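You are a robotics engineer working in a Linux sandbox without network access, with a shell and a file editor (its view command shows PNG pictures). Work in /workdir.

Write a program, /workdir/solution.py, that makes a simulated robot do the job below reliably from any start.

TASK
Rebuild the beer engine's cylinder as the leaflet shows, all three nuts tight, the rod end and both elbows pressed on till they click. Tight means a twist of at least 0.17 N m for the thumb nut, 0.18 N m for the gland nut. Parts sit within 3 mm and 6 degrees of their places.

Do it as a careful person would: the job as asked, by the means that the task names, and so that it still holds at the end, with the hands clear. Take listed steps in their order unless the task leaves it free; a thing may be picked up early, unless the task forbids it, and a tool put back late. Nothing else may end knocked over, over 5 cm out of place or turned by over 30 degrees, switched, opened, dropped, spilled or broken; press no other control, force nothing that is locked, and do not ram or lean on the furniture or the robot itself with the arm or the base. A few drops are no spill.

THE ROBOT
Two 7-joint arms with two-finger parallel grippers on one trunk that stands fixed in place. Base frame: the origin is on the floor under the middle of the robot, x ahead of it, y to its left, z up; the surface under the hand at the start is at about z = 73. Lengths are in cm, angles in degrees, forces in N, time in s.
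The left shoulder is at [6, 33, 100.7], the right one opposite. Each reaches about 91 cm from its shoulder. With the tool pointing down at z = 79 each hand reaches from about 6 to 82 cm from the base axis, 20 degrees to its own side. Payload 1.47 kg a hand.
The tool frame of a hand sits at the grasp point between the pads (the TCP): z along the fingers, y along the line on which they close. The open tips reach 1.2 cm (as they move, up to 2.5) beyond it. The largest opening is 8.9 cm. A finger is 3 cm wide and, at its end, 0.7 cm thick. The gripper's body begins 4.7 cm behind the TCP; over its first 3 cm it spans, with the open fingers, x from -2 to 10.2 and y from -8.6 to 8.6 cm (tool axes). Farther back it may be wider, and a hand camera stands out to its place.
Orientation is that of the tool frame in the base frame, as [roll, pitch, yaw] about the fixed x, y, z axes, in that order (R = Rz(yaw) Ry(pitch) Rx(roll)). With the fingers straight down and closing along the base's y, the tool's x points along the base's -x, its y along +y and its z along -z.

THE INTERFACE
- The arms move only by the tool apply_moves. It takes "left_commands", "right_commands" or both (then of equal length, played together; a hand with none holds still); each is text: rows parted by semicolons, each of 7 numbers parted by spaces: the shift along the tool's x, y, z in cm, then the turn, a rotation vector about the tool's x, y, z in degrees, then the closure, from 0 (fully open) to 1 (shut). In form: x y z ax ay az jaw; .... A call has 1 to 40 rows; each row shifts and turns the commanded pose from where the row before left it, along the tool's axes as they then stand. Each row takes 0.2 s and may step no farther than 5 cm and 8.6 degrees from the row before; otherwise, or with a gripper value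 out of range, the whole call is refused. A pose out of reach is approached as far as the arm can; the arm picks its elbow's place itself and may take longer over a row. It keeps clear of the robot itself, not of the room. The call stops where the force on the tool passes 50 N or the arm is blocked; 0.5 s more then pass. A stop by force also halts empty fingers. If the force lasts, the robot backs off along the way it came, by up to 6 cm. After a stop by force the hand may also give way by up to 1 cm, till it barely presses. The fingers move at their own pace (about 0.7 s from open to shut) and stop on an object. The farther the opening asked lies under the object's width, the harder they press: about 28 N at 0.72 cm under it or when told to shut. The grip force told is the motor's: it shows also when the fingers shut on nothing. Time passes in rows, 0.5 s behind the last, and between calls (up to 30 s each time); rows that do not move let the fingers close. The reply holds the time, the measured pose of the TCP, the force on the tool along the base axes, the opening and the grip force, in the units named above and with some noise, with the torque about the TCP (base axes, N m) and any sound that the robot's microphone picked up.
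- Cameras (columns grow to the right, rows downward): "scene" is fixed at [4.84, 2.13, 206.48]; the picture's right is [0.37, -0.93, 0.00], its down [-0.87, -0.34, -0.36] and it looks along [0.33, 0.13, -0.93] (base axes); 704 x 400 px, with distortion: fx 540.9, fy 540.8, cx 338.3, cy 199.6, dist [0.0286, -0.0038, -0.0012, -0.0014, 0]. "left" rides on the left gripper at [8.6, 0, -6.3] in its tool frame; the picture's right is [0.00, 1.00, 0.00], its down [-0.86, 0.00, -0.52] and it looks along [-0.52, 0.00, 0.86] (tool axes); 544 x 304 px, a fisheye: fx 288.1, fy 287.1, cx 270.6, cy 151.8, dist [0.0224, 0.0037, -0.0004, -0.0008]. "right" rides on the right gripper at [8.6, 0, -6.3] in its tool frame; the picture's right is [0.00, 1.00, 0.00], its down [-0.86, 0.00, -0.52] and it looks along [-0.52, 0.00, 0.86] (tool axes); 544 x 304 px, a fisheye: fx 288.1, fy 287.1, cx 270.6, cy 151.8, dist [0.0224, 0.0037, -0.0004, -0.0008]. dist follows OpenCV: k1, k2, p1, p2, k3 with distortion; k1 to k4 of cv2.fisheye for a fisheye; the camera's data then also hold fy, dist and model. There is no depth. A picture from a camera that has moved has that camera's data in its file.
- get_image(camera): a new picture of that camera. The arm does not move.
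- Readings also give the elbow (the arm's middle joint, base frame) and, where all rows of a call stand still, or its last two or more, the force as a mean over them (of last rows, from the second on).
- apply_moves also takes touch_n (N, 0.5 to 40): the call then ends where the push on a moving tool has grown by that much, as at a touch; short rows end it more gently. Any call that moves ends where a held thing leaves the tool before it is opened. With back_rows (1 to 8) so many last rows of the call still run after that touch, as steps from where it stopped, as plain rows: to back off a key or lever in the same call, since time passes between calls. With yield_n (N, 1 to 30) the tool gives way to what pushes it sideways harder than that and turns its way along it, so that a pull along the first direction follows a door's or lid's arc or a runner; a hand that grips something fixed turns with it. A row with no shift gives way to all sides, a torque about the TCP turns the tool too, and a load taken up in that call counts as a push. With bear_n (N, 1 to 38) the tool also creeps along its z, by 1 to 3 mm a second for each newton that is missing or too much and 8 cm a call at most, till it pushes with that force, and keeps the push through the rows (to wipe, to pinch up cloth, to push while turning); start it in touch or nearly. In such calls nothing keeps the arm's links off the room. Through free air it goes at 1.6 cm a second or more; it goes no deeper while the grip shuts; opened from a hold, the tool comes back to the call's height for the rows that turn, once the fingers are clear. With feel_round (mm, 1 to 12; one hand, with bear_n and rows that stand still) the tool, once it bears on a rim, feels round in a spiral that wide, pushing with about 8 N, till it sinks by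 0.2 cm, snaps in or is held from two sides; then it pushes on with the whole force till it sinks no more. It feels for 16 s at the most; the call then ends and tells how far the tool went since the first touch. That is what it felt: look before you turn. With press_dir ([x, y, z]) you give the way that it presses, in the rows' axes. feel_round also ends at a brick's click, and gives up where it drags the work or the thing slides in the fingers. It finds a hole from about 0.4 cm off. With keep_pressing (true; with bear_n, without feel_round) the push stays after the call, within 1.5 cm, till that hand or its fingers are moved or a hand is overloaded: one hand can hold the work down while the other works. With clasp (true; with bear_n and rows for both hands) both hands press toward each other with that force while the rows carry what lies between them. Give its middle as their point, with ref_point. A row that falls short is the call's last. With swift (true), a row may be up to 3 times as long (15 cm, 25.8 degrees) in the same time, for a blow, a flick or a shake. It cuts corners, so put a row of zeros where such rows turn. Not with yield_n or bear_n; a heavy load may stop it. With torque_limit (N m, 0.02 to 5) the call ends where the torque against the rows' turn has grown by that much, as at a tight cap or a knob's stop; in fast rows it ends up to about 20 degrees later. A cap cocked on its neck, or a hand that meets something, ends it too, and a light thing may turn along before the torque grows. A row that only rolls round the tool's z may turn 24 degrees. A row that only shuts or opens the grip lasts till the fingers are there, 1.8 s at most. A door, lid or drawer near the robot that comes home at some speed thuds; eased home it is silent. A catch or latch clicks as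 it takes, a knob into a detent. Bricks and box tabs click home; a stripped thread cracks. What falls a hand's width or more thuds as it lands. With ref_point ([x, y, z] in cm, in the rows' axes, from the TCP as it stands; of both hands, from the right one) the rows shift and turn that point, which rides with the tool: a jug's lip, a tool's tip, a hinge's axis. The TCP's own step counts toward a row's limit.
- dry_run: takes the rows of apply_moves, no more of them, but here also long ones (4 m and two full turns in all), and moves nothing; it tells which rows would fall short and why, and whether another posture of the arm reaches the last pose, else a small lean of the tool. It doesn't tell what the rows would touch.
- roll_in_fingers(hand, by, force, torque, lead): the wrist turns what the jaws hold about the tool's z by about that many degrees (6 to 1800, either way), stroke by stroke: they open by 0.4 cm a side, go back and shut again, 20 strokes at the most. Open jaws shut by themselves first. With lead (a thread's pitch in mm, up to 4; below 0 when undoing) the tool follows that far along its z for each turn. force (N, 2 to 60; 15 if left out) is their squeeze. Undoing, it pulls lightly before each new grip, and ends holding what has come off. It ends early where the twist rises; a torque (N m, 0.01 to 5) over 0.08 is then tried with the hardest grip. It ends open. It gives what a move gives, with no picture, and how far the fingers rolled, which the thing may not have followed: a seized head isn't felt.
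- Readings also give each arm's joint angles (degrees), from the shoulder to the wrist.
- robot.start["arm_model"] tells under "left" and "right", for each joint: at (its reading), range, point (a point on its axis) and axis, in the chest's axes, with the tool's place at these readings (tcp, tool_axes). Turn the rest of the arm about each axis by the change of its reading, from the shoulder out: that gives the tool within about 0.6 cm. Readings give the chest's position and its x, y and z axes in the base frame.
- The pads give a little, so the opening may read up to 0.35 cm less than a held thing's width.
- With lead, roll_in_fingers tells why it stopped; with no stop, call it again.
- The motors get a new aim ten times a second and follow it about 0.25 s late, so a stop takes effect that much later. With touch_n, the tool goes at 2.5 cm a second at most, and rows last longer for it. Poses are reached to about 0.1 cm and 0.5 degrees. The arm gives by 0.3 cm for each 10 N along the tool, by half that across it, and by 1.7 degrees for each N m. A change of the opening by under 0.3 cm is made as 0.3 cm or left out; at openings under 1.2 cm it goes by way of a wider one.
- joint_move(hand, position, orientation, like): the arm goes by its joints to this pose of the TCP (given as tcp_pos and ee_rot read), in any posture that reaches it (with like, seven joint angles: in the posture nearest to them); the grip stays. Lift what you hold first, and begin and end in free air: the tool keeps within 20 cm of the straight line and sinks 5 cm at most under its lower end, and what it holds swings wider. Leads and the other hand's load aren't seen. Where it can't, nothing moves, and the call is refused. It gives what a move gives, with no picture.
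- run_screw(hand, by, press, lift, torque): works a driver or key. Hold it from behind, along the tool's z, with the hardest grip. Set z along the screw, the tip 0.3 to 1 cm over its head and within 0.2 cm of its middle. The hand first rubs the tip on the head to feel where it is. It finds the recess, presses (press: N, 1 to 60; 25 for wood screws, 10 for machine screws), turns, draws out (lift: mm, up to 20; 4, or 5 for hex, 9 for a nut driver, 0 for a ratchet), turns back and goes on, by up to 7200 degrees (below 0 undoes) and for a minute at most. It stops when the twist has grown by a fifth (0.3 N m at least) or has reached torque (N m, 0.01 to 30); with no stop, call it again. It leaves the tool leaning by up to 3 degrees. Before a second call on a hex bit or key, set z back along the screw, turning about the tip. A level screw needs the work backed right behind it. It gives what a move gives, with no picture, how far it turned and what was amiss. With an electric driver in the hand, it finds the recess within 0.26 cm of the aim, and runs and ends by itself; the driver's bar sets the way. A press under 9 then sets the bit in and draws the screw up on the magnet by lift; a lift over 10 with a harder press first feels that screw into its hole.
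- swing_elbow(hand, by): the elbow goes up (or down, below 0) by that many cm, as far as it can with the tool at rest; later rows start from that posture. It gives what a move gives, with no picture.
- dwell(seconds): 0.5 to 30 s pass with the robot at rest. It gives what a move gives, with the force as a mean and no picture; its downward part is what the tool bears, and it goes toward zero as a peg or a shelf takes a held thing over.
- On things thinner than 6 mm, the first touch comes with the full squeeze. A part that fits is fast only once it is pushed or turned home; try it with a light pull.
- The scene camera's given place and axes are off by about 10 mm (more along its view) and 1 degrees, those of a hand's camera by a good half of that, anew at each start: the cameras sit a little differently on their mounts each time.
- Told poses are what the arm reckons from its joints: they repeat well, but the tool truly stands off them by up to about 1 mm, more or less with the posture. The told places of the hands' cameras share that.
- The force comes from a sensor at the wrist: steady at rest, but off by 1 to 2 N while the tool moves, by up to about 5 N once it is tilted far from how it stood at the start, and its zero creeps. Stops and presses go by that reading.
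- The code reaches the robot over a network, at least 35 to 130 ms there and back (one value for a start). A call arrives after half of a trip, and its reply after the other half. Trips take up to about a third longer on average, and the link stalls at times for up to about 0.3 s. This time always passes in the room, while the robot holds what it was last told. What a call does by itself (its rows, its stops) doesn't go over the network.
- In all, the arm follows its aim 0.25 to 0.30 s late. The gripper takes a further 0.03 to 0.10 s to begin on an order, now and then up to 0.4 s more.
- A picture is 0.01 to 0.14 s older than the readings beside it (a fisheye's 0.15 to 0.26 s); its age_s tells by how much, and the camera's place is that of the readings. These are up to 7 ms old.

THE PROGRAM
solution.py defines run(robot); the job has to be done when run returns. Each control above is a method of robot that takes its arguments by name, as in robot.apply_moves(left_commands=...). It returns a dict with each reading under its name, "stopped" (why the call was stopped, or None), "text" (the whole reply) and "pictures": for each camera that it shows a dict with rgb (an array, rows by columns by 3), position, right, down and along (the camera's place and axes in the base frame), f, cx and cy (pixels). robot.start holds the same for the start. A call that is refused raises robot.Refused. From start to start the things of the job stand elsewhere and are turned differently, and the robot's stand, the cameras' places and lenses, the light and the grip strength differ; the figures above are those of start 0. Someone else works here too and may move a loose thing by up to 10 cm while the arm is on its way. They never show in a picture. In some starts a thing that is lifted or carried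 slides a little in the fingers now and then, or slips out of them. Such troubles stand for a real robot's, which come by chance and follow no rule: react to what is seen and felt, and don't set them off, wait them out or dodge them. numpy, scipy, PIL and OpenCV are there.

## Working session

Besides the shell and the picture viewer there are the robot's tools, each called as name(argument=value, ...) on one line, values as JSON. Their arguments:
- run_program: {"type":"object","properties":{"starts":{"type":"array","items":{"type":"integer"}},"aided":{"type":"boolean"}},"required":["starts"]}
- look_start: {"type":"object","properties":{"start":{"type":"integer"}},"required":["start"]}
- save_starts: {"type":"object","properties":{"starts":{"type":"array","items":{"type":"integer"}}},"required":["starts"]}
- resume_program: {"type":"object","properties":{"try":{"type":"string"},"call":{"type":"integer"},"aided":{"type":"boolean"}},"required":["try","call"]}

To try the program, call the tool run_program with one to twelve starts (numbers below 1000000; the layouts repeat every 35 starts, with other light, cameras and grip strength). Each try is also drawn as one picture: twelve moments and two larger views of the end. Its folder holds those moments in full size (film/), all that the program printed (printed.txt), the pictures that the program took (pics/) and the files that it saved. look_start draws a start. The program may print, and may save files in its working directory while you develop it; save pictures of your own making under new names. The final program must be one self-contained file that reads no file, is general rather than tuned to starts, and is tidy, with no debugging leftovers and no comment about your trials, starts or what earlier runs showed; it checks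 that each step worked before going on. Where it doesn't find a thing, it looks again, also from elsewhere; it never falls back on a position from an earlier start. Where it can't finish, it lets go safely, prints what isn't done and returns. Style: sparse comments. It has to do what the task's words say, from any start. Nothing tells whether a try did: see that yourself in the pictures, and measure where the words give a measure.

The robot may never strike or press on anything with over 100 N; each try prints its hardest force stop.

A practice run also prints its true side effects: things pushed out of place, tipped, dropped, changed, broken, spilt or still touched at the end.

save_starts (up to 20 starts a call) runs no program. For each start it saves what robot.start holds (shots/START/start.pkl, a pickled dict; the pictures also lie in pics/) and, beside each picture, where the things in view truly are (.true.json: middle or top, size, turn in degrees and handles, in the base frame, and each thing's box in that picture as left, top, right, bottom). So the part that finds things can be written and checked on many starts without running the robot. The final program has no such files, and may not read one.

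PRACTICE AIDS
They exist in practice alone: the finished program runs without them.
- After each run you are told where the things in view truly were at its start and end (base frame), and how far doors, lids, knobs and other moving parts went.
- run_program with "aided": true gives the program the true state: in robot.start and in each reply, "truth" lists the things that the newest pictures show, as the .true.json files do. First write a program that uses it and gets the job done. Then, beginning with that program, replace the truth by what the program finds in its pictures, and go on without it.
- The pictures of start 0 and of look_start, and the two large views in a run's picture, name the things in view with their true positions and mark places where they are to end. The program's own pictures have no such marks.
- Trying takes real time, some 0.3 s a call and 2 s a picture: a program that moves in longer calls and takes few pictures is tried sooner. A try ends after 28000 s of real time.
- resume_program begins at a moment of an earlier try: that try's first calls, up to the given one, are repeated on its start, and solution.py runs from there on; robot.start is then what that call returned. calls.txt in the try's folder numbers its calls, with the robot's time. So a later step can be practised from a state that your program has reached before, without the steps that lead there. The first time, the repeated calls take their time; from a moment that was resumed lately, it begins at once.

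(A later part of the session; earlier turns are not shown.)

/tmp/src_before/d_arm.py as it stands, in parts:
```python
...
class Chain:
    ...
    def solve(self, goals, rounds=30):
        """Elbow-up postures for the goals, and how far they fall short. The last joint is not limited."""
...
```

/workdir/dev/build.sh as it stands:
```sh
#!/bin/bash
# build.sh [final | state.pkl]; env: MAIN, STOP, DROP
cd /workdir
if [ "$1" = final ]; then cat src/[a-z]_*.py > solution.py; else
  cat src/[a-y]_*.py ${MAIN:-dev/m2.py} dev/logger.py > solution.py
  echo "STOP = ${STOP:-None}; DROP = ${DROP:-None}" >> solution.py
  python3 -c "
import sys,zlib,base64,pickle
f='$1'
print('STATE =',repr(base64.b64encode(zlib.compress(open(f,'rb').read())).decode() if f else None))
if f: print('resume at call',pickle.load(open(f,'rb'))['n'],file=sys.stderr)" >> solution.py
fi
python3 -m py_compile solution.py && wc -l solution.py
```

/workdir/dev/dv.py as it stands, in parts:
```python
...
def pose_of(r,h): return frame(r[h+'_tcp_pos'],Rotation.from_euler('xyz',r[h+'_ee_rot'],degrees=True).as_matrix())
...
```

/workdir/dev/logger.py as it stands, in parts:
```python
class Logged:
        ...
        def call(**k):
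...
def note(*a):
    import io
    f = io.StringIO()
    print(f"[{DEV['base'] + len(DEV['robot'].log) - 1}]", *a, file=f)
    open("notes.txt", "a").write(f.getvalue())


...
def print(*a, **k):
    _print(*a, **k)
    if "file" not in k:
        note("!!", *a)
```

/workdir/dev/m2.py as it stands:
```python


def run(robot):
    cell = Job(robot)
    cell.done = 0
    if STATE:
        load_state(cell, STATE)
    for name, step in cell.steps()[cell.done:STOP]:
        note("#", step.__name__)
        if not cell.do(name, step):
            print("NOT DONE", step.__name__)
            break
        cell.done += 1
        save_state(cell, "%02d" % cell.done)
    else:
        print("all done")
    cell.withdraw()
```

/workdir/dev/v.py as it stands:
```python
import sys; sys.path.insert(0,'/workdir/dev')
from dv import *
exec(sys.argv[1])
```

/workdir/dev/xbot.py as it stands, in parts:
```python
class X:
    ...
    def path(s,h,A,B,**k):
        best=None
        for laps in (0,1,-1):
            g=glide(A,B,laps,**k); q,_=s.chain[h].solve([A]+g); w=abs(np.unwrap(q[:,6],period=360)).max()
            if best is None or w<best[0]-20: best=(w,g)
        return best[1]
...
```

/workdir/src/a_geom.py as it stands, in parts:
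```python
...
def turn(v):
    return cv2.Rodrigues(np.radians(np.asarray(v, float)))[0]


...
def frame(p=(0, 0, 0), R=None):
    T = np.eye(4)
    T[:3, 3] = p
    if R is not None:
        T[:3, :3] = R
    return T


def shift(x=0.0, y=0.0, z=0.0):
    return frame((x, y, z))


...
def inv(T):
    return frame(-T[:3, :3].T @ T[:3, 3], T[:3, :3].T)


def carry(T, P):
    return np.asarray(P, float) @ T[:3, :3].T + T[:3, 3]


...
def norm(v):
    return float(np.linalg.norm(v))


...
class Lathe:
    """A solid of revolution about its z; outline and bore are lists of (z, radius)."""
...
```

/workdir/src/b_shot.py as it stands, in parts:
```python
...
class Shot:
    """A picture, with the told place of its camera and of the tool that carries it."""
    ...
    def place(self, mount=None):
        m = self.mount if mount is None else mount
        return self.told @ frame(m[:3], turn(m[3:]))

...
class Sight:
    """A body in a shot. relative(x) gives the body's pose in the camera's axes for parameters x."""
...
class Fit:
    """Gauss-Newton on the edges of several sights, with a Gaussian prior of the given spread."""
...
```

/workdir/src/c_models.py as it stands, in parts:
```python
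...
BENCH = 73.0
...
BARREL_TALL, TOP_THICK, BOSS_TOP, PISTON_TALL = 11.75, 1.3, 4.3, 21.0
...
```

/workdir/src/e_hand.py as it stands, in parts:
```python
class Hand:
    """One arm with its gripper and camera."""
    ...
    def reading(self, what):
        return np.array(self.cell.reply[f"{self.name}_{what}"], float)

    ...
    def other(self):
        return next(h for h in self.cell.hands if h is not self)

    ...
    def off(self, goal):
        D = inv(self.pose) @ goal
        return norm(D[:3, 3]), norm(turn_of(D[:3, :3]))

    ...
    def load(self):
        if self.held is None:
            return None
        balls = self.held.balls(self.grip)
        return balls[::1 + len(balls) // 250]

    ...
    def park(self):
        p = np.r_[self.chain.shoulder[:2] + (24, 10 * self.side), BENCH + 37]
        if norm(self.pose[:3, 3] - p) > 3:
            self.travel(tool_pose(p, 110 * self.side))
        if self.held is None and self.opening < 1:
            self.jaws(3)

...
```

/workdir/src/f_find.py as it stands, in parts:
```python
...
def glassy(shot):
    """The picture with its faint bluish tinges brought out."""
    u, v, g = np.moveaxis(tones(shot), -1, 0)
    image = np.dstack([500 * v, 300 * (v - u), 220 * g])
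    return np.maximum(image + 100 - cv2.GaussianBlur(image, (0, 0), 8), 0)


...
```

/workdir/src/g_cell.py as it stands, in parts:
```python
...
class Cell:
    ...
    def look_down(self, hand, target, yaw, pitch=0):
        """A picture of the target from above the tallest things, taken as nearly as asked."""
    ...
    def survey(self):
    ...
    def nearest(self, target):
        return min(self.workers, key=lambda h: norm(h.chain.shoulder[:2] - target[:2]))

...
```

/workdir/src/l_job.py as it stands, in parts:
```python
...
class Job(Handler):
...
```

View /tmp/m.png

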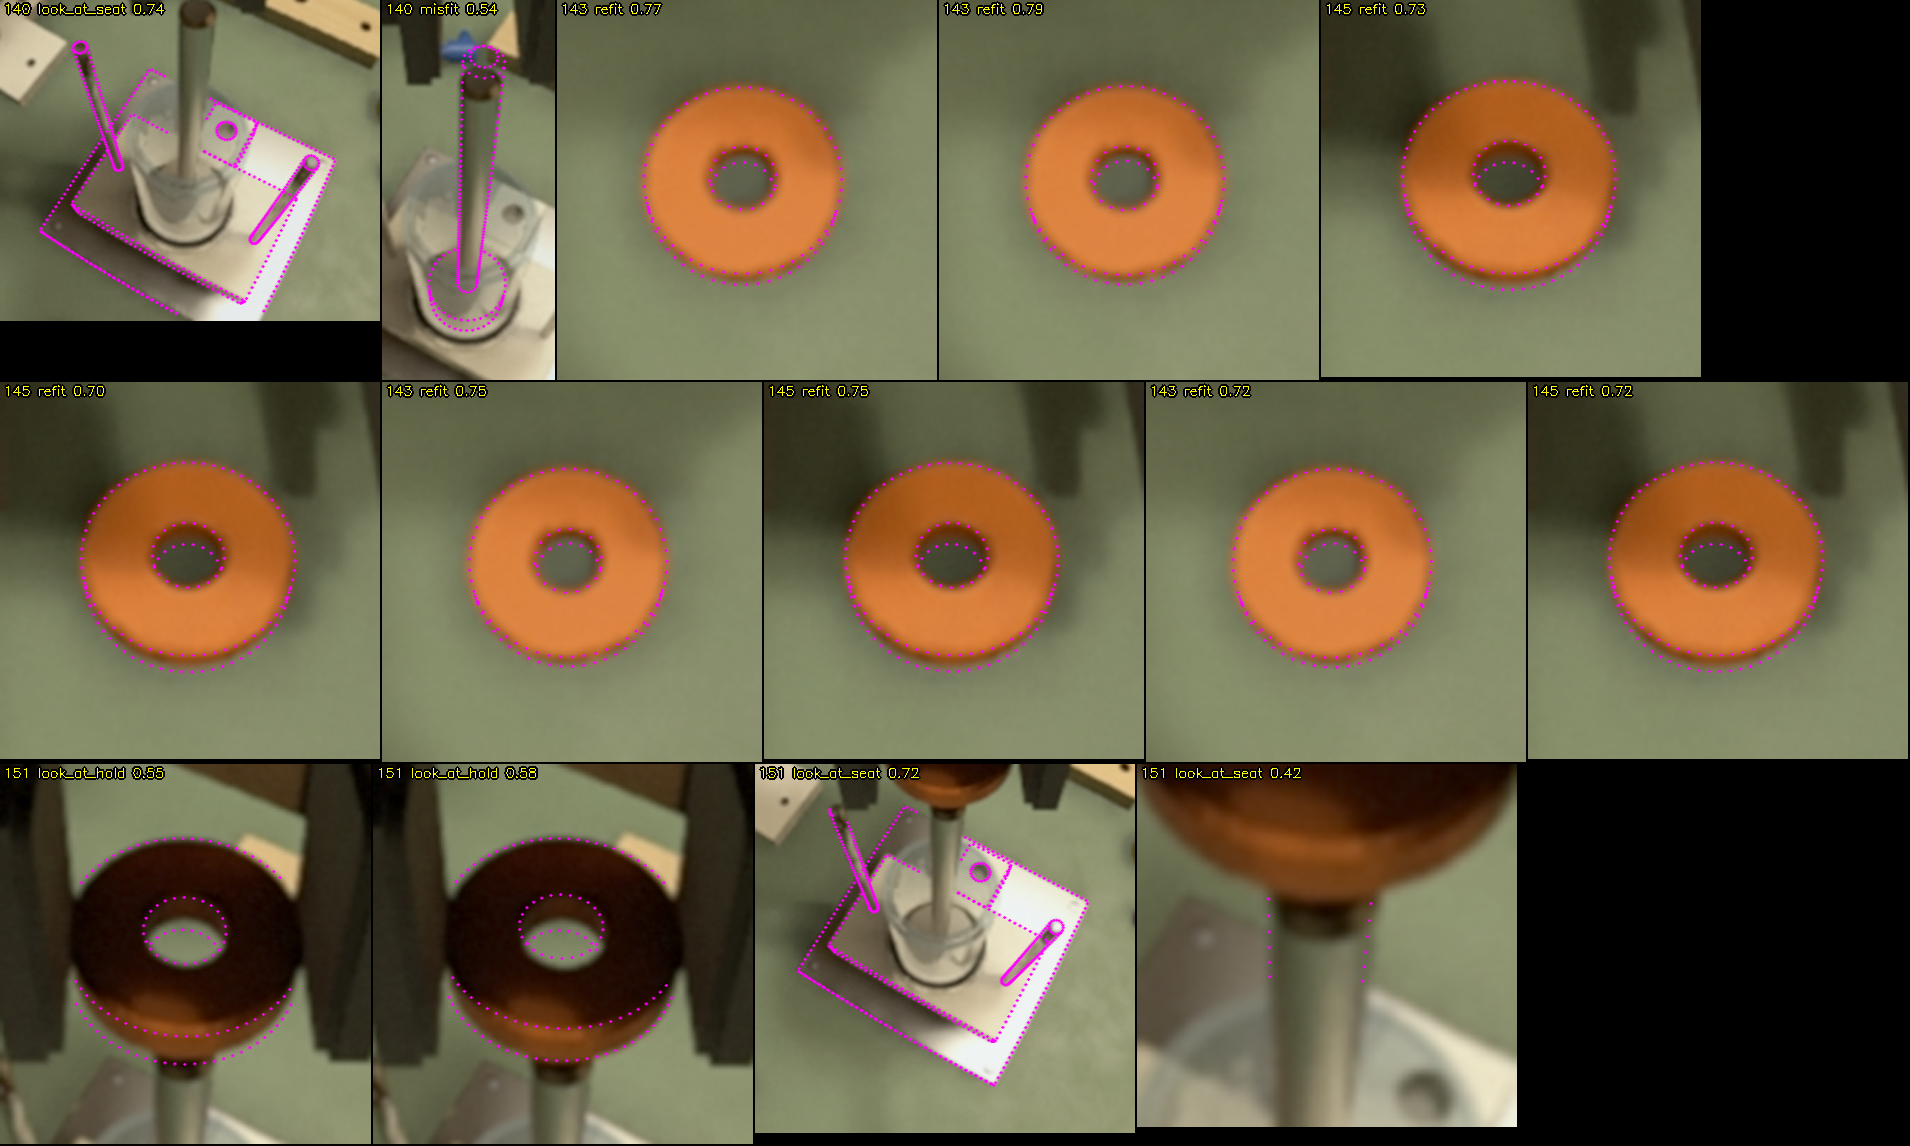

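```bash
cd /workdir && cat > /tmp/q.py <<'E'
import glob,pickle
for d in sorted(glob.glob('runs/0[12]*')):
    try: log=pickle.load(open(d+'/log.pkl','rb'))
    except Exception: continue
    last={}; pt=[]
    for n,kw,r in log:
        if isinstance(r,dict):
            for t in r.get('truth') or []:
                last[t['name']]=t
                if t['name']=='piston' and 76<t['foot_top_z'][0]<76.5 and (not pt or pt[-1]!=t['tilt']): pt.append(t['tilt'])
    v=last.get('inlet valve'); b=last.get('cylinder barrel')
    if v and 74.5<v['foot_top_z'][0]<75.5: print(d[5:],'valve',v['foot_top_z'],v['tilt'],'barrel',b and b['foot_top_z'],b and b['tilt'],'piston tilts',pt)
E
python3 /tmp/q.py; grep -hE "^\[[0-9]+\] (lower|press|feel|move barrel )" runs/02[0-7]*/notes.txt runs/01*/notes.txt 2>/dev/null| grep -A3 -E "move barrel (left|right)" | cut -c1-150 | head -60
```

```text
011_start35 valve [74.8, 77.7] 0 barrel [76.3, 88.1] 0 piston tilts [0]
012_start35 valve [74.8, 77.7] 0 barrel [76.3, 88.1] 0 piston tilts [0]
027_start71 valve [74.9, 77.8] 1 barrel [76.3, 88.0] 0 piston tilts []
028_start72 valve [75.0, 78.0] 1 barrel [76.3, 88.0] 0 piston tilts [0, 2, 1]
028_start81 valve [74.9, 77.9] 2 barrel [71.9, 79.4] 90 piston tilts []
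[130] move barrel left p0 w5.4 s4.3 
[145] lower 0.56 [0.45 0.53 1.3 ] err [ 0.04 -0.04 -0.15] tilt 1/0
[157] press True 0.02:1 -0.00:5 -0.02:6 -0.02:10 -0.02:13 -0.02:17 -0.03:10 -0.03:6 -0.02:4 -0.01:3 -0.01:3 -0.01:1 err [ 0.06 -0.01 -0.06] tilt 0/0
[166] press True 0.07:5 0.05:9 0.04:12 0.04:14 0.04:10 0.03:6 0.04:4 0.04:4 0.04:2 err [ 0.04 -0.03 -0.03] tilt 0/0
```

```bash
cd /workdir && python3 dev/v.py "
truths(81,'cylinder barrel',109,126); calls(81,119,130,'left')
show_fits(81,110,121,sc=460)
"; grep "  fit" runs/028_start81/notes.txt | awk -F'[][]' '$2>=110 && $2<=121' | cut -c1-160;  grep "  fit" runs/028_start72/notes.txt | awk -F'[][]' '$2>=94 && $2<=105' | cut -c1-160
```

```text
109 get_image [([64.3, 20.2, 78.9], 161.0, 0)]
118 apply_moves [([64.2, 20.2, 81.9], 161.0, 0)]
119 apply_moves [([65.9, 6.9, 84.2], 132.0, 1)]
121 apply_moves [([65.6, 7.3, 83.4], 132.0, 2)]
123 apply_moves [([65.7, 7.2, 82.8], 131.0, 1)]
124 apply_moves [([65.7, 7.2, 82.8], 131.0, 2)]
125 apply_moves [([65.8, 7.1, 82.7], 131.0, 2)]
126 apply_moves [([65.8, 7.0, 82.7], 131.0, 4)]
119 apply 15  [65.83  7.   89.19] [-179.7   -0.1  -59.7] op 5.29 27.2 F [0.1, 0.1, -1.2] M [-0.03, 0.01, 0.01] 
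120 pic left
121 apply 2  [65.72  7.13 88.36] [-179.6    2.6  -59.7] op 5.29 28.1 F [0.4, -0.2, -1.1] M [0.04, 0.05, 0.0] 
122 apply 3  [65.71  7.13 88.34] [-179.6    2.6  -59.7] op 5.29 28.0 F [0.2, -0.3, -1.4] M [0.05, 0.02, 0.0] 
123 apply 14 {'touch_n': 3} [65.73  7.09 87.79] [179.9   2.3 -60.2] op 5.29 27.8 F [0.1, -0.1, 0.2] M [0.03, 0.02, 0.0] STOP
124 apply 4  [65.81  7.04 87.75] [179.8   2.4 -60.3] op 5.29 28.0 F [-0.6, -0.1, 6.0] M [0.07, 0.25, 0.0] 
125 apply 4  [65.89  6.97 87.72] [179.9   2.  -60.3] op 5.29 27.8 F [-0.2, -1.0, 10.9] M [-0.01, 0.28, 0.02] 
126 apply 3  [65.98  6.84 87.67] [179.9   1.8 -60.3] op 5.29 27.3 F [-0.1, -1.7, 14.9] M [0.0, 0.35, 0.03] 
127 apply 3  [65.98  6.83 87.66] [-179.9    1.6  -60.3] op 5.29 28.3 F [0.5, -2.2, 17.3] M [-0.03, 0.33, 0.03] 
128 apply 3  [66.07  6.73 87.6 ] [-179.8    1.5  -60.4] op 5.29 28.1 F [1.0, -1.9, 20.3] M [0.01, 0.39, 0.01] 
129 apply 3  [66.16  6.59 87.54] [-179.7    1.4  -60.4] op 5.32 28.6 F [0.6, -2.8, 21.1] M [-0.04, 0.32, 0.06] 
130 apply 3  [66.16  6.58 87.53] [-179.6    1.2  -60.4] op 5.32 28.0 F [1.5, -3.1, 21.4] M [-0.1, 0.27, 0.02] 
[112]   fit refit [-0.06  0.09  0.01  0.42  0.81  0.  ] n 308 share 0.68
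[112]   fit refit [ 0.04  0.05  0.    0.06 -0.01  0.  ] n 308 share 0.52
[114]   fit refit [-0.04  0.02  0.01  0.02  0.14  0.  ] n 347 share 0.71
[114]   fit refit [ 0.05 -0.02  0.    0.09  0.05  0.  ] n 348 share 0.53
[114]   fit refit [ 0.02 -0.01  0.01  0.04  0.01  0.  ] n 655 share 0.70
[114]   fit refit [ 0.09 -0.04  0.    0.15  0.13  0.  ] n 655 share 0.56
[120]   fit look_at_hold [0.   0.01 0.   0.11 0.   0.  ] n 279 share 0.37
[120]   fit look_at_hold [0.23 0.   0.1  2.27 0.   0.  ] n 302 share 0.49
[120]   fit look_at_hold [-0.25 -0.    0.28  1.28  0.    0.  ] n 303 share 0.43
[120]   fit look_at_seat [ 0.02 -0.01 -0.    0.1 ] n 844 share 0.75
[96]   fit refit [-0.01  0.01  0.1  -0.55  0.93  0.  ] n 312 share 0.61
[96]   fit refit [0.05 0.06 0.   0.   0.03 0.  ] n 309 share 0.56
[98]   fit refit [ 0.05  0.04  0.03  0.19 -0.31  0.  ] n 354 share 0.58
[98]   fit refit [ 0.02  0.01  0.01  0.01 -0.05  0.  ] n 352 share 0.57
[98]   fit refit [-0.07 -0.06  0.16 -0.81  1.13  0.  ] n 668 share 0.59
[98]   fit refit [-0.   -0.    0.01  0.02 -0.03  0.  ] n 663 share 0.55
[104]   fit look_at_hold [ 0.01  0.01 -0.    0.31  0.    0.  ] n 282 share 0.43
[104]   fit look_at_hold [ 0.1   0.01 -0.1   0.21  0.    0.  ] n 278 share 0.46
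[104]   fit look_at_hold [ 0.11  0.02 -0.14 -0.02  0.    0.  ] n 275 share 0.46
[104]   fit look_at_seat [ 0.09  0.05  0.04 -0.08] n 806 share 0.56
```

View /tmp/m.png

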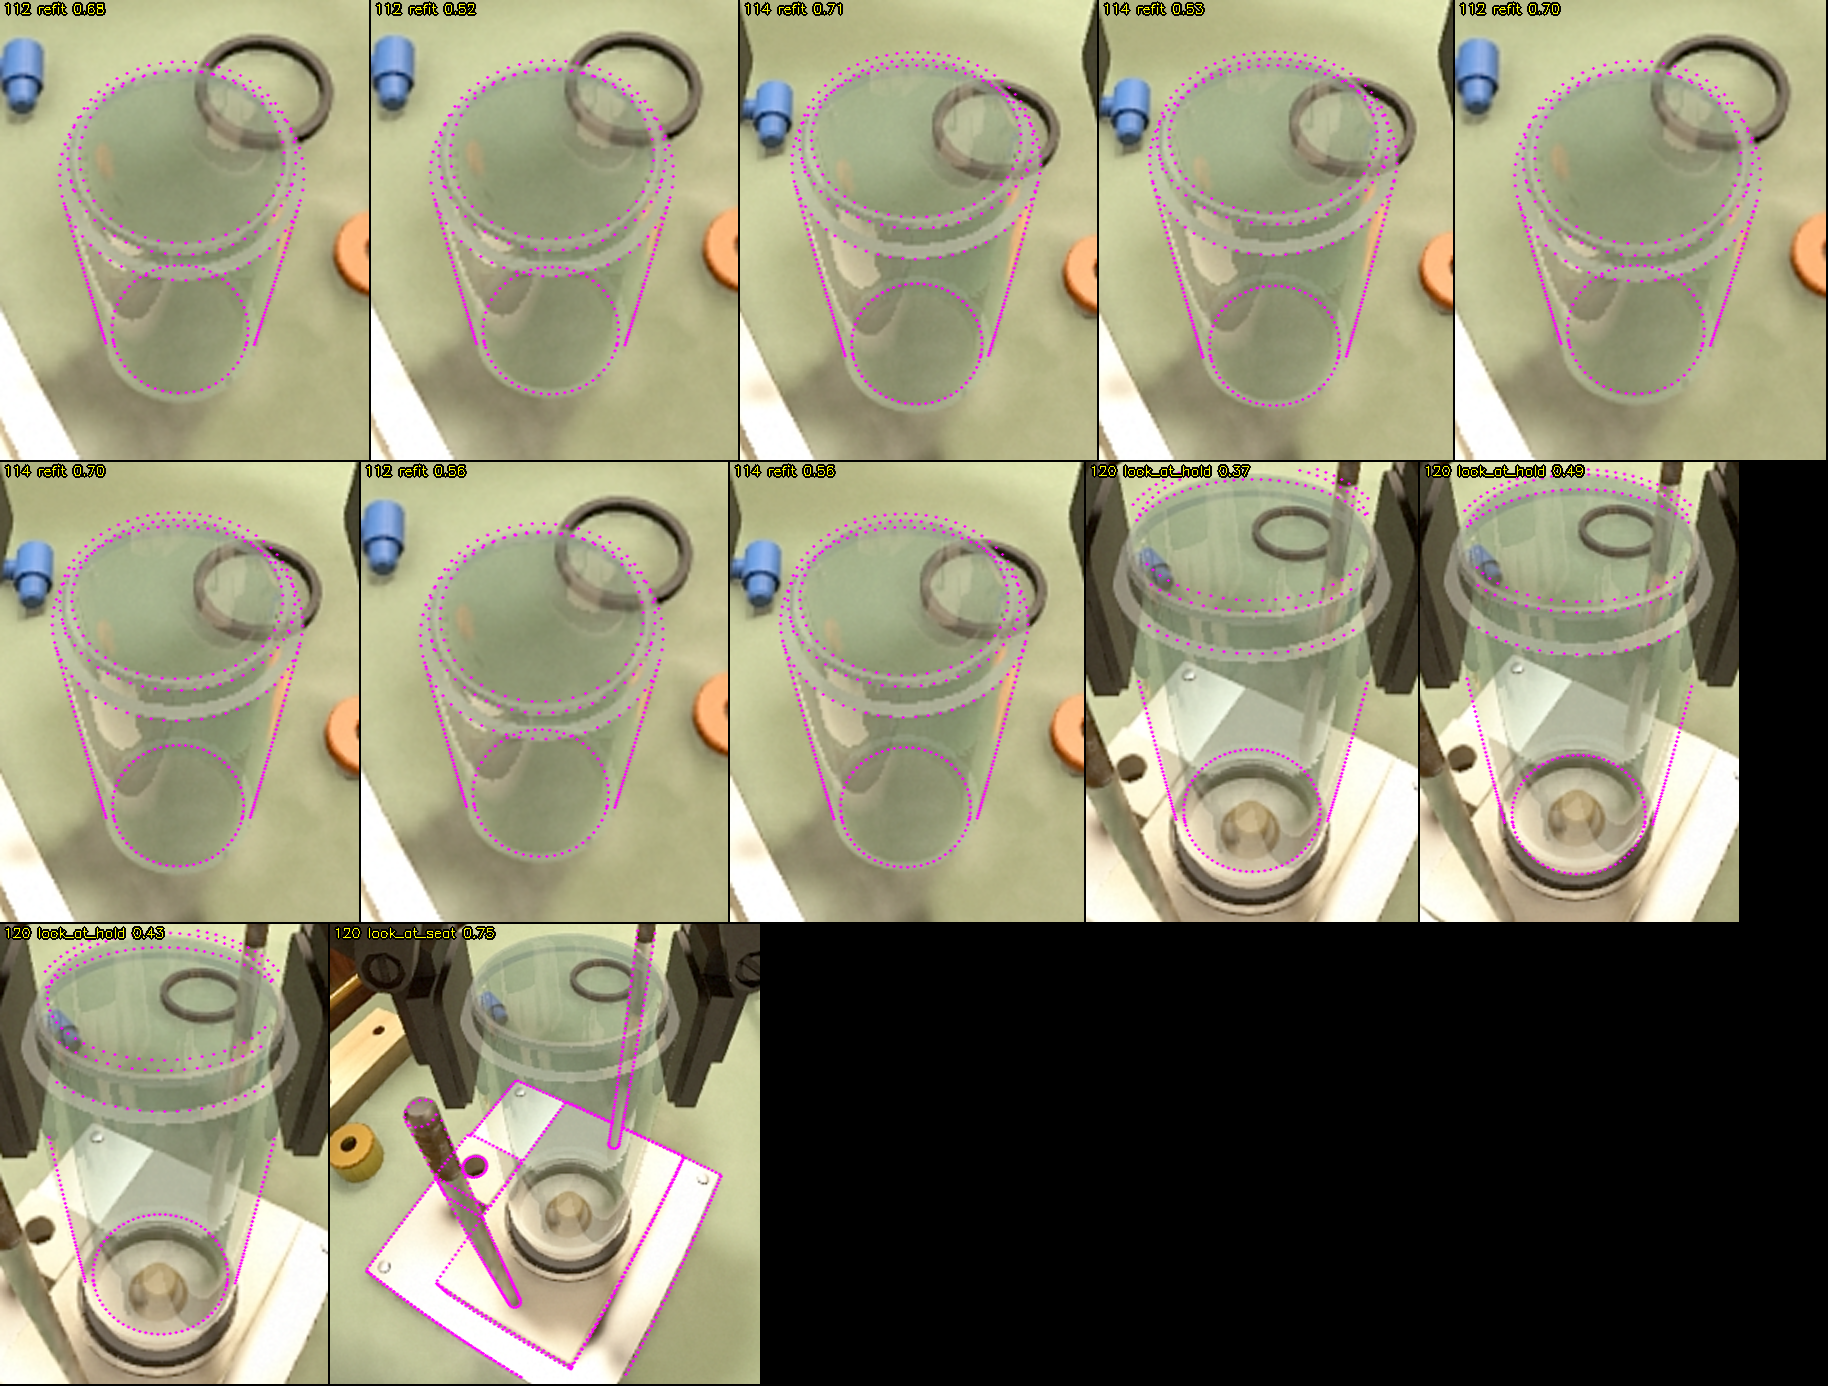

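```bash
cd /workdir && cat > dev/t14.py <<'E'
import sys; sys.path.insert(0,'/workdir/dev')
from dv import *
data=[]
for d in sorted(glob.glob('/workdir/runs/0[12]*')):
    fs=sorted(glob.glob(d+'/state_*.pkl'))
    if not fs or not os.path.exists(d+'/log.pkl'): continue
    st=pickle.load(open(fs[0],'rb')); log=pickle.load(open(d+'/log.pkl','rb'))
    m={h['name']:h['mount'] for h in st['hands']}; m['scene']=np.zeros(6)
    n=0
    for i,(name,kw,r) in enumerate(log):
        if isinstance(r,dict) and 'left_tcp_pos' in r: last=r
        if name!='get_image' or kw['camera']=='scene': continue
        t=[t for t in r.get('truth') or [] if t['name']=='cylinder barrel']
        if not t or t[0]['tilt']>1: continue
        c=kw['camera']; P=pose_of(last,c); ce=np.array(t[0]['centre'])
        if norm(P[:2,3]-ce[:2])<3 and P[2,3]-ce[2]<14:
            s=Shot(r['pictures'][c],m[c],P,last[c+'_opening'])
            data.append((os.path.basename(d)+':%d'%i,s,ce,last[c+'_grasp_force']>5))
print(len(data))
pickle.dump([(a,s.__dict__,c,h) for a,s,c,h in data],open('/tmp/barrels.pkl','wb'))
def model(rims): return [Lathe([(0, 2.42), (0.6, 2.42), (0.61, 2.69), (11.08, 2.69), (11.09, 2.42), (BARREL_TALL, 2.42)],[(0, 2.17), (BARREL_TALL, 2.17)],rims=rims)]
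V={'old':(model([(0, 2.42), (11.08, 2.69), (BARREL_TALL, 2.42), (BARREL_TALL, 2.17)]),True,1),
   'new':(model([(0.61, 2.69), (11.08, 2.69), (11.09,2.42),(BARREL_TALL, 2.42), (BARREL_TALL, 2.17)]),False,1),
   'newrgb':(model([(0.61, 2.69), (11.08, 2.69), (11.09,2.42),(BARREL_TALL, 2.42), (BARREL_TALL, 2.17)]),False,0)}
for a,s,ce,held in data:
    out=[]
    for k,(sol,clear,gl) in V.items():
        def posed(x): return frame(ce+x[:3],turn(x[3:]))@shift(z=-BARREL_TALL/2)
        si=Sight(s,sol,lambda x,b=inv(s.place()):b@posed(x),clear=clear)
        if gl: si.image=glassy(s)
        f=Fit([si],np.zeros(6),(.3,.3,.1,4,4,0),(6,4,3,2,2,1.5))
        R=s.tool[:3,:3]
        out.append('%s %.2f %s t%s'%(k,f.share,(f.x[:3]@R).round(2),(f.x[3:]@R)[:2].round(1)))
    print(a,int(held),' | '.join(out))
E
python3 dev/t14.py
```

```text
18
011_start35:57 0 old 0.68 [-0.2   0.    0.02] t[ 0.1 -1.2] | new 0.67 [-0.09  0.02  0.03] t[-0.1 -0.1] | newrgb 0.51 [-0.09  0.    0.01] t[ 0.  -0.1]
011_start35:63 1 old 0.47 [-0.02  0.08  0.11] t[-0.4  0.9] | new 0.57 [-0.07  0.06  0.01] t[-0. -0.] | newrgb 0.45 [-0.05  0.06 -0.01] t[-0.2 -0. ]
011_start35:68 1 old 0.45 [ 0.11  0.07 -0.03] t[0.5 0.7] | new 0.64 [0.04 0.14 0.01] t[-0.4  0.8] | newrgb 0.51 [0.06 0.15 0.  ] t[-0.3  0.9]
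011_start35:84 0 old 0.57 [0.03 0.08 0.05] t[0.2 0.2] | new 0.69 [-0.03  0.13  0.05] t[-0.3 -0.3] | newrgb 0.49 [-0.05  0.12  0.04] t[-0.2 -0.4]
014_start35:22 0 old 0.44 [-0.   -0.07 -0.  ] t[ 0.7 -0.5] | new 0.40 [ 0.01 -0.01  0.  ] t[ 0.3 -0.4] | newrgb 0.36 [ 0.01  0.02 -0.  ] t[ 0.3 -0.1]
020_start35:24 0 old 0.26 [ 0.   -0.   -0.01] t[-0.8  0.4] | new 0.32 [ 0.09 -0.03  0.  ] t[1.1 0.2] | newrgb 0.23 [ 0.07 -0.01  0.  ] t[ 2.2 -0.6]
020_start35:40 1 old 0.36 [-0.03 -0.02 -0.  ] t[-0.7 -1. ] | new 0.34 [-0.09 -0.01 -0.  ] t[-0.9 -1.8] | newrgb 0.30 [-0.13 -0.01 -0.01] t[-0.5 -1.6]
027_start71:134 0 old 0.55 [ 0.05  0.1  -0.04] t[0.1 0.9] | new 0.68 [-0.03  0.13 -0.02] t[-0.1  0.2] | newrgb 0.53 [-0.05  0.13 -0.01] t[-0.   0.2]
027_start71:136 0 old 0.52 [-0.05  0.15  0.11] t[0.1 1. ] | new 0.59 [-0.08  0.16 -0.  ] t[-0.1  0.4] | newrgb 0.46 [-0.09  0.16 -0.01] t[-0.1  0.3]
027_start71:142 1 old 0.53 [-0.13  0.    0.03] t[0.2 0.5] | new 0.58 [-0.15 -0.   -0.03] t[0.3 0. ] | newrgb 0.39 [0.05 0.05 0.03] t[-0.3  1. ]
027_start71:169 0 old 0.51 [ 0.05  0.08 -0.01] t[-0.3  0.4] | new 0.56 [0.04 0.07 0.01] t[-0.3  0.5] | newrgb 0.46 [ 0.02  0.07 -0.01] t[-0.2  0.4]
028_start72:96 0 old 0.62 [-0.06 -0.03 -0.09] t[-0.1 -1. ] | new 0.71 [ 0.02 -0.04 -0.01] t[ 0. -0.] | newrgb 0.53 [ 0.   -0.05 -0.02] t[ 0.1 -0.2]
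028_start72:98 0 old 0.58 [ 0.07 -0.05 -0.01] t[0.  0.3] | new 0.72 [ 0.   -0.04  0.01] t[-0.1 -0.2] | newrgb 0.58 [ 0.   -0.05  0.02] t[ 0.  -0.1]
028_start72:104 1 old 0.43 [ 0.07  0.01 -0.04] t[-0.2  0.8] | new 0.56 [ 0.1  -0.01  0.01] t[-0.7 -0.4] | newrgb 0.54 [ 0.1  -0.03  0.  ] t[-0.7 -0.3]
028_start72:121 0 old 0.48 [ 0.05 -0.01 -0.04] t[-0.1 -0.1] | new 0.60 [ 0.06 -0.02 -0.02] t[-0.1 -0. ] | newrgb 0.51 [ 0.04 -0.03 -0.02] t[-0.1  0. ]
028_start81:112 0 old 0.68 [-0.08 -0.02 -0.01] t[-0.  -1.1] | new 0.62 [ 0.03 -0.04  0.01] t[0.1 0. ] | newrgb 0.52 [ 0.04 -0.04 -0.02] t[0.2 0. ]
028_start81:114 0 old 0.71 [-0.13 -0.01  0.  ] t[-0.1 -1.2] | new 0.65 [-0.01 -0.02  0.01] t[-0.1  0. ] | newrgb 0.46 [-0.01 -0.02 -0.01] t[-0.   0.1]
028_start81:120 1 old 0.53 [-0.09  0.03  0.12] t[0.1 1.4] | new 0.56 [-0.07  0.02  0.11] t[0.3 1.7] | newrgb 0.39 [ 0.01 -0.02  0.05] t[-0.1  0.8]
```

```bash
cd /workdir && python3 dev/v.py "
calls(81,248,252,'left')
for k,h,rng in ((81,'left',range(176,235)),(72,'right',range(160,250))):
  c,sh=cell_of(k,'02'); H=[x for x in c.hands if x.name==h][0]
  print(H.chain.range.T)
  for i in rng:
    n,kw,r=c.log[i]
    if n=='apply_moves' and kw.get(h+'_commands','').count(';')>5:
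        q,s=H.chain.solve([pose_of(r,h)])
        print(i,np.round(r[h+'_tcp_pos']),np.round(r[h+'_ee_rot']),np.round(r[h+'_joint angles']),q[0].round(),np.round(r[h+'_elbow']))
"
```

```text
248 apply 3  [64.49  7.9  88.85] [-175.9  -29.5  -61. ] op 5.37 24.2 F [2.6, -0.2, 3.1] M [-0.07, 0.12, -0.09] 
249 apply 3  [64.49  7.9  88.85] [-176.   -29.3  -61. ] op 5.37 24.4 F [2.2, 0.2, 1.5] M [-0.06, 0.14, -0.1] 
250 apply 1  [64.45  7.85 88.82] [-176.   -29.3  -61. ] op 6.05 0.1 F [1.3, 0.2, 0.5] M [0.01, 0.19, -0.08] 
251 apply 10  [63.77  8.28 89.97] [-178.   -28.9  -63.1] op 6.05 0.4 F [1.4, -0.2, 1.2] M [0.07, 0.15, -0.07] STOP
252 pic left
[[-175. -116. -175.   -3. -175.  -95. -175.]
 [ 175.  118.  175.  181.  175.  178.  175.]]
178 [67.  5. 94.] [180.   3. -60.] [ 34.  48. -18.  52.  12.  84. -40.] [ 25.  47.   0.  52.  -2.  83. -34.] [ 28.  20. 117.]
180 [65. 11. 94.] [-180.  -30.  -80.] [ 18.  25.  -6.  95.  38.  54. -88.] [ 13.  25.   0.  95.  35.  53. -87.] [ 22.  28. 125.]
188 [ 61.   2. 103.] [ 180.  -10. -135.] [  25.   39.    1.   52.    9.   92. -109.] [  26.   39.    0.   52.    9.   92. -110.] [ 26.  23. 120.]
190 [ 67.   6. 103.] [180. -20. -45.] [ 34.  25. -16.  80.  18.  59. -32.] [ 22.  24.   0.  80.   9.  58. -27.] [ 21.  25. 125.]
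192 [ 67.   8. 103.] [-180.  -20.   44.] [ 52.  38. -39.  63.   5.  76.  65.] [ 29.  34.   0.  63. -20.  78.  76.] [ 22.  18. 121.]
194 [ 30.  43. 110.] [180.   0. -70.] [ 54. -65. -35. 127. -34. 110. -46.] [-22. -42.   0. 130.  -0.  91. -93.] [ -6.  55. 117.]
204 [ 53.   8. 103.] [180. -10. -83.] [ 136.  -21. -100.  102.  -14.   68.  -46.] [ 25.   6.   0. 102.  10.  67. -62.] [ 18.  37. 128.]
206 [ 58.  18. 103.] [-180.  -10.   27.] [ 147.  -12. -123.  101.  -19.   67.   56.] [ 19.   7.   0. 101.  -8.  65.  48.] [ 16.  34. 129.]
208 [ 76.  23. 102.] [180. -40. -76.] [ 144.  -60. -109.   58.  -20.   71.  -63.] [ -4.  42.   0.  57.  40.  76. -88.] [ 30.  44. 114.]
210 [ 75.  13. 103.] [180. -30.  34.] [ 175.  -50. -120.   57.  -71.   84.   77.] [ 23.  38.   0.  60. -27.  67.  65.] [ 31.  30. 117.]
212 [ 56.  38. 103.] [-180.  -10.  -50.] [ 98. -56. -74. 104. -50.  85. -20.] [ -9.   1.   0. 108.  10.  66. -62.] [ 14.  56. 118.]
214 [ 55.  49. 103.] [-180.  -10.   60.] [ 87. -29. -87. 105. -39.  75.  70.] [-15.   2.   0. 107.  -8.  64.  48.] [ 11.  47. 126.]
216 [ 76.  46. 103.] [-180.  -30.  -54.] [132. -68. -91.  48. -49.  84. -50.] [-19.  44.   0.  49.  29.  78. -77.] [ 28.  49. 112.]
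218 [ 76.  40. 103.] [-180.  -30.   56.] [ 150.  -46. -120.   64.  -68.   82.   80.] [  2.  34.   0.  67. -28.  65.  67.] [ 28.  41. 119.]
221 [67.  8. 99.] [-178.    1.  -80.] [175. -66. -92.  47. -73. 105. -36.] [ 23.  43.   0.  52.  -2.  85. -57.] [ 33.  30. 113.]
227 [66.  7. 89.] [176.   5. -89.] [175. -76. -91.  53. -78. 104. -41.] [ 25.  49.   0.  57.  -3.  79. -64.] [ 35.  30. 108.]
229 [66.  7. 90.] [176.   5. -89.] [176. -74. -91.  51. -77. 105. -41.] [ 24.  48.   0.  56.  -3.  81. -64.] [ 34.  30. 109.]
230 [64.  8. 91.] [-176.   -5.  -59.] [156. -75. -84.  81. -80.  92.  -1.] [ 23.  30.   0.  86.   0.  57. -36.] [ 34.  40. 109.]
[[-175. -116. -175.   -3. -175.  -95. -175.]
 [ 175.  118.  175.  181.  175.  178.  175.]]
163 [ 58. -41. 106.] [-180.  -10.  -15.] [ -1.   1.  -8. 103.  -0.  66.   6.] [ -9.   1.   0. 103.  -1.  66.   6.] [ 12. -34. 130.]
165 [ 63. -48.  88.] [180.  30. -55.] [-18.  55.  -8.  49.  22. 103.  30.] [-22.  54.   0.  49.  16. 102.  33.] [ 31. -42. 113.]
173 [ 57. -35. 103.] [-180.  -10.  103.] [  -5.    9.   -1.   96.   10.   78. -111.] [  -6.    9.    0.   96.   10.   79. -111.] [ 16. -34. 129.]
175 [ 65. -40. 103.] [180. -10.  13.] [  0.  16. -10.  89.   7.  65. -24.] [ -8.  16.   0.  89.   4.  65. -22.] [ 19. -34. 127.]
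177 [ 60. -48. 103.] [180. -10. -78.] [  7.  14. -22.  92.  -4.  70.  64.] [-12.  13.   0.  92. -10.  71.  68.] [ 18. -34. 128.]
179 [ 40. -42. 103.] [-180.  -10.   38.] [ 16. -35. -29. 137.  -9.  68. -44.] [-20. -30.   0. 137.   9.  68. -60.] [ -6. -39. 127.]
181 [ 37. -53. 103.] [180. -10. -72.] [-17. -29. -10. 136. -13.  66.  51.] [-29. -28.   0. 136.  -8.  65.  47.] [ -4. -31. 129.]
183 [ 59. -61. 103.] [-180.  -10.   28.] [-16.  21. -19.  83.  16.  73. -66.] [-31.  20.   0.  83.   9.  72. -61.] [ 20. -39. 126.]
185 [ 54. -71. 103.] [-180.  -10.  -82.] [ -4.  26. -43.  81.  12.  71.  37.] [-36.  21.   0.  81.  -8.  70.  48.] [ 22. -38. 125.]
187 [ 57. -19. 103.] [180. -10.  70.] [ 22.   5. -11. 103.  10.  67. -62.] [ 12.   5.   0. 103.   9.  67. -62.] [ 13. -31. 130.]
189 [ 60. -31. 103.] [-180.  -10.  -40.] [ 22.   6. -17. 103.  -6.  65.  47.] [  5.   6.   0. 102.  -8.  65.  48.] [ 14. -32. 129.]
191 [ 74. -43. 103.] [-180.  -20.   52.] [ -9.  39. -10.  54.  25.  80. -71.] [-15.  39.   0.  55.  19.  79. -69.] [ 28. -37. 120.]
193 [ 74. -46. 103.] [-180.  -20.  -58.] [ 18.  40. -41.  63.  12.  70.  43.] [ -6.  35.   0.  63. -16.  71.  56.] [ 28. -30. 121.]
195 [ 74. -10. 103.] [180. -30.  83.] [  8.  47.   4.  44.  26.  80. -75.] [ 10.  47.   0.  44.  29.  81. -76.] [ 31. -29. 117.]
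197 [ 71.  -5. 103.] [-180.  -30.  -27.] [ 53.  40. -37.  66.  -1.  61.  54.] [ 31.  35.   0.  65. -27.  65.  66.] [ 22. -17. 121.]
199 [ 85. -30. 102.] [180. -40.  37.] [ -4.  49.   1.  51.  31.  53. -54.] [ -3.  49.   0.  51.  32.  53. -54.] [ 31. -35. 116.]
201 [ 85. -20. 102.] [180. -40. -28.] [ 33.  56. -42.  49.   8.  51.  40.] [ 15.  50.   0.  48. -33.  55.  55.] [ 30. -21. 114.]
203 [ 38. -40. 103.] [180. -10.  60.] [ 40. -48. -43. 136. -23.  77. -49.] [-19. -32.   0. 137.  10.  73. -81.] [ -6. -48. 123.]
205 [ 39. -51. 103.] [-180.  -10.  -50.] [  7. -31. -28. 135. -21.  66.  40.] [-27. -27.   0. 135.  -4.  62.  25.] [ -5. -37. 128.]
207 [ 57. -59. 103.] [-180.  -10.   50.] [  6.  24. -48.  84.  28.  80. -94.] [-31.  18.   0.  85.  10.  76. -83.] [ 22. -35. 126.]
209 [ 56. -70. 103.] [-180.  -10.  -60.] [ 10.  40. -68.  78.  36.  76.   4.] [-35.  23.   0.  79.  -4.  69.  26.] [ 27. -35. 122.]
211 [ 54. -19. 103.] [180. -10.  92.] [ 63.   4. -52. 105.  14.  71. -86.] [ 12.   3.   0. 105.  10.  71. -83.] [ 12. -30. 130.]
213 [ 61. -28. 103.] [180. -10. -18.] [ 70.  19. -73. 101.  17.  65.  11.] [  6.   7.   0. 101.  -5.  63.  26.] [ 14. -24. 128.]
215 [ 74. -43. 103.] [180. -20.  59.] [  1.  46. -35.  48.  44.  90. -84.] [-15.  42.   0.  50.  19.  83. -75.] [ 30. -36. 118.]
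217 [ 74. -45. 103.] [180. -20. -36.] [ 30.  46. -65.  69.  38.  68.   9.] [ -8.  30.   0.  71. -11.  62.  32.] [ 28. -26. 119.]
219 [ 74. -15. 102.] [180. -40.  91.] [ 10.  52. -20.  42.  55.  91. -94.] [  2.  50.   0.  43.  40.  86. -91.] [ 32. -30. 115.]
221 [ 70.  -6. 103.] [180. -30.  -4.] [ 70.  42. -64.  81.  30.  51.  14.] [ 27.  26.   0.  82. -21.  48.  42.] [ 18. -14. 121.]
223 [ 82. -35. 104.] [180. -50.  45.] [  6.  41. -29.  66.  70.  63. -84.] [-11.  38.   0.  67.  51.  54. -80.] [ 29. -33. 120.]
225 [ 84. -21. 102.] [-180.  -40.  -21.] [ 43.  60. -64.  58.  39.  48.  19.] [ 13.  44.   0.  59. -30.  46.  49.] [ 28. -18. 114.]
227 [ 36. -39. 103.] [-180.  -10.   73.] [ 129.   37. -156.  136.   24.   82. -108.] [-19. -33.   0. 137.  10.  76. -94.] [ -1. -21. 127.]
229 [ 40. -50. 103.] [-180.  -10.  -37.] [  96.   42. -135.  134.   32.   70.  -16.] [-26. -27.   0. 135.  -2.  62.  12.] [  8. -16. 125.]
231 [ 56. -58. 103.] [-180.  -10.   64.] [ 104.  -26. -121.   87.  -12.   78.  -82.] [-31.  17.   0.  87.  10.  78. -97.] [ 14. -47. 126.]
233 [ 58. -69. 103.] [-180.  -10.  -46.] [ 121.  -27. -146.   79.  -18.   70.   22.] [-34.  23.   0.  79.  -2.  68.  13.] [ 17. -46. 125.]
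235 [ 52. -19. 103.] [-180.  -10.  106.] [ 126.   -3. -112.  106.    8.   73.  -95.] [ 12.   1.   0. 106.  11.  74. -97.] [ 12. -33. 130.]
237 [ 61. -27. 103.] [180. -10.  -4.] [ 139.  -12. -127.  101.  -13.   63.   20.] [  7.   7.   0. 101.  -2.  62.  13.] [ 16. -36. 129.]
239 [ 74. -43. 103.] [-180.  -20.   58.] [ 142.  -50. -126.   50.  -22.   83.  -59.] [-15.  42.   0.  50.  19.  83. -74.] [ 28. -45. 117.]
241 [ 74. -45. 103.] [-180.  -20.  -22.] [ 146.  -34. -143.   72.  -29.   63.   27.] [-9. 29.  0. 73. -5. 59. 16.] [ 24. -41. 123.]
243 [ 74. -15. 102.] [180. -40.  89.] [ 156.  -63. -109.   49.  -21.   79.  -69.] [  2.  48.   0.  48.  40.  84. -91.] [ 33. -39. 112.]
245 [ 76.  -7. 103.] [-179.  -20.   14.] [175. -66. -91.  44. -80.  88.  27.] [21. 44.  0. 49. -2. 67.  8.] [ 33. -30. 112.]
248 [ 36. -39. 103.] [-180.  -10.   75.] [ 87. -94. -44. 131. -54. 118. -25.] [-19. -33.   0. 138.  10.  76. -96.] [  8. -63. 102.]
```

```bash
cd /workdir && cat > /tmp/q.py <<'E'
import glob,pickle,numpy as np
for d in sorted(glob.glob('runs/0[012]*')):
    try: log=pickle.load(open(d+'/log.pkl','rb'))
    except Exception: continue
    out={}
    for h in ('left','right'):
        js=[]
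        for n,kw,r in log:
            if n=='apply_moves' and isinstance(r,dict) and kw.get(h+'_commands','').count(';')>14: js.append(int(r[h+'_joint angles'][2]))
        out[h]=js
    if len(out['left'])+len(out['right'])>18: print(d[5:],out)
    if any(n in('joint_move','swing_elbow') for n,_,_ in log): print('  JM',d)
E
python3 /tmp/q.py | cut -c1-420 | tail -22
```

```text
009_start35 {'left': [-31, -46, -4, -4, -3, -7, -18, -21, -7, -7, -25, -27, -8, -7, -13, -7, -7], 'right': [-9, 22, -13]}
027_start71 {'left': [-37, -134, -157, -100, -106, -65, -158, -66, -88, -96, -93, -128, -50, -51, -47, -45, -43, -41, -37, -38, -36, -34, 3, 3, 6, 40, 41, 4, 47, -17, 0, 8, -19, -23, -5, -38, -51], 'right': [-21, -2, -24, 47, 39, -5, 28, 5, 12, -25, -20, -39, -35]}
028_start72 {'left': [-18], 'right': [17, -6, -10, -9, -10, 5, -7, -9, -1, -8, -8, -8, -1, -28, -9, -19, -42, -10, -17, -40, 4, -37, -42, -28, -47, -68, -52, -73, -64, -19, -64, -155, -134, -121, -146, -112, -127, -108, -51, -63, -74, -60, -73, -73, -49, -71, -81, -67, -76, -95, -73, -90, -27]}
028_start81 {'left': [-33, -73, -29, -41, -41, -19, -35, -123, -108, -120, -86, -91, -120, -91, -91, -77], 'right': [-21, -6, -15, 1, -40, -34]}
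```

```bash
cd /workdir && cat > dev/m4.py <<'E'


def run(robot):
    cell = Job(robot)
    old = Hand.travel
    count = [0]

    def travel(self, goal, skip=()):
        old(self, goal, skip)
        q = self.reading("joint angles")
        if abs(q[2]) > 25:
            t, T = cell.reply["time"], self.pose
            count[0] += 1
            r = cell.call("swing_elbow", hand=self.name, by=20)
            note("swing", q, self.reading("joint angles"), "%.1f s" % (cell.reply["time"] - t), self.off(T))
            q = self.reading("joint angles")
            if abs(q[2]) > 25 and T[2, 3] > BENCH + 29:
                like = self.chain.solve([T])[0][0]
                t = cell.reply["time"]
                r = cell.call("joint_move", hand=self.name, position=list(self.reading("tcp_pos")), orientation=list(self.reading("ee_rot")), like=[float(v) for v in like])
                note("joint", q, like, self.reading("joint angles"), "%.1f s" % (cell.reply["time"] - t), self.off(T), self.opening)
            self.aim = self.pose
    Hand.travel = travel
    cell.survey()
    wide = [carry(cell.base.pose, (x, y, 0)) for y in (-20, 8, 36) for x in (-14, 12)]
    for target in wide:
        hand = cell.nearest(target)
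        hand.other.park()
        for yaw in (110, 220):
            cell.look_down(hand, np.r_[target[:2], BENCH], yaw, 15)
E
MAIN=dev/m4.py bash dev/build.sh
```

```text
2673 solution.py
```

run_program(starts=[71], aided=true)

```text
start 71: the program ran to its end; ended at 151 s after 76 calls; force stops 0; side effects: none; picture: runs/029_start71/film.png
truly, at the start (base frame, cm): inlet valve middle [44.7, 12.3, 74.4], turned -113.0 degrees; barrel seal middle [39.6, 33.7, 73.3], turned -111.0 degrees; barrel seal middle [44.5, 46.1, 73.3], turned -141.0 degrees; cylinder barrel middle [73.3, 16.9, 78.9], turned 74.0 degrees; piston middle [60.2, 34.0, 83.5], turned -117.0 degrees; piston flap middle [54.7, 48.2, 73.4], turned 40.0 degrees; top end middle [71.4, -4.7, 75.2], turned -89.0 degrees; rod seal middle [54.8, 40.1, 73.5], turned -126.0 degrees; thumb nut middle [53.8, 1.5, 73.9], turned 150.0 degrees; thumb nut middle [76.6, 10.4, 73.9], turned -164.0 degrees; gland nut middle [60.6, 0.8, 74.0], turned 48.0 degrees; rod end middle [46.1, 24.4, 73.9], turned 153.0 degrees; inlet elbow middle [57.9, -6.4, 73.7], turned 34.0 degrees; outlet elbow middle [44.8, 41.3, 73.7], turned 155.0 degrees
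truly, at the end (base frame, cm): inlet valve middle [44.7, 12.3, 74.4], turned -113.0 degrees; barrel seal middle [39.6, 33.7, 73.3], turned -111.0 degrees; barrel seal middle [44.5, 46.1, 73.3], turned -141.0 degrees; cylinder barrel middle [73.3, 16.9, 78.9], turned 74.0 degrees; piston middle [60.2, 34.0, 83.5], turned -117.0 degrees; piston flap middle [54.7, 48.2, 73.4], turned 40.0 degrees; top end middle [71.4, -4.7, 75.2], turned -89.0 degrees; rod seal middle [54.8, 40.1, 73.5], turned -126.0 degrees; thumb nut middle [53.8, 1.5, 73.9], turned 150.0 degrees; thumb nut middle [76.6, 10.4, 73.9], turned -164.0 degrees; gland nut middle [60.6, 0.8, 74.0], turned 48.0 degrees; rod end middle [46.1, 24.4, 73.9], turned 153.0 degrees; inlet elbow middle [57.9, -6.4, 73.7], turned 34.0 degrees; outlet elbow middle [44.8, 41.3, 73.7], turned 155.0 degrees; blue stopper middle [51.3, -53.5, 76.4], turned 90.0 degrees; red stopper middle [51.3, -59.5, 76.4], turned 90.0 degrees
real 136 cpu 22
```

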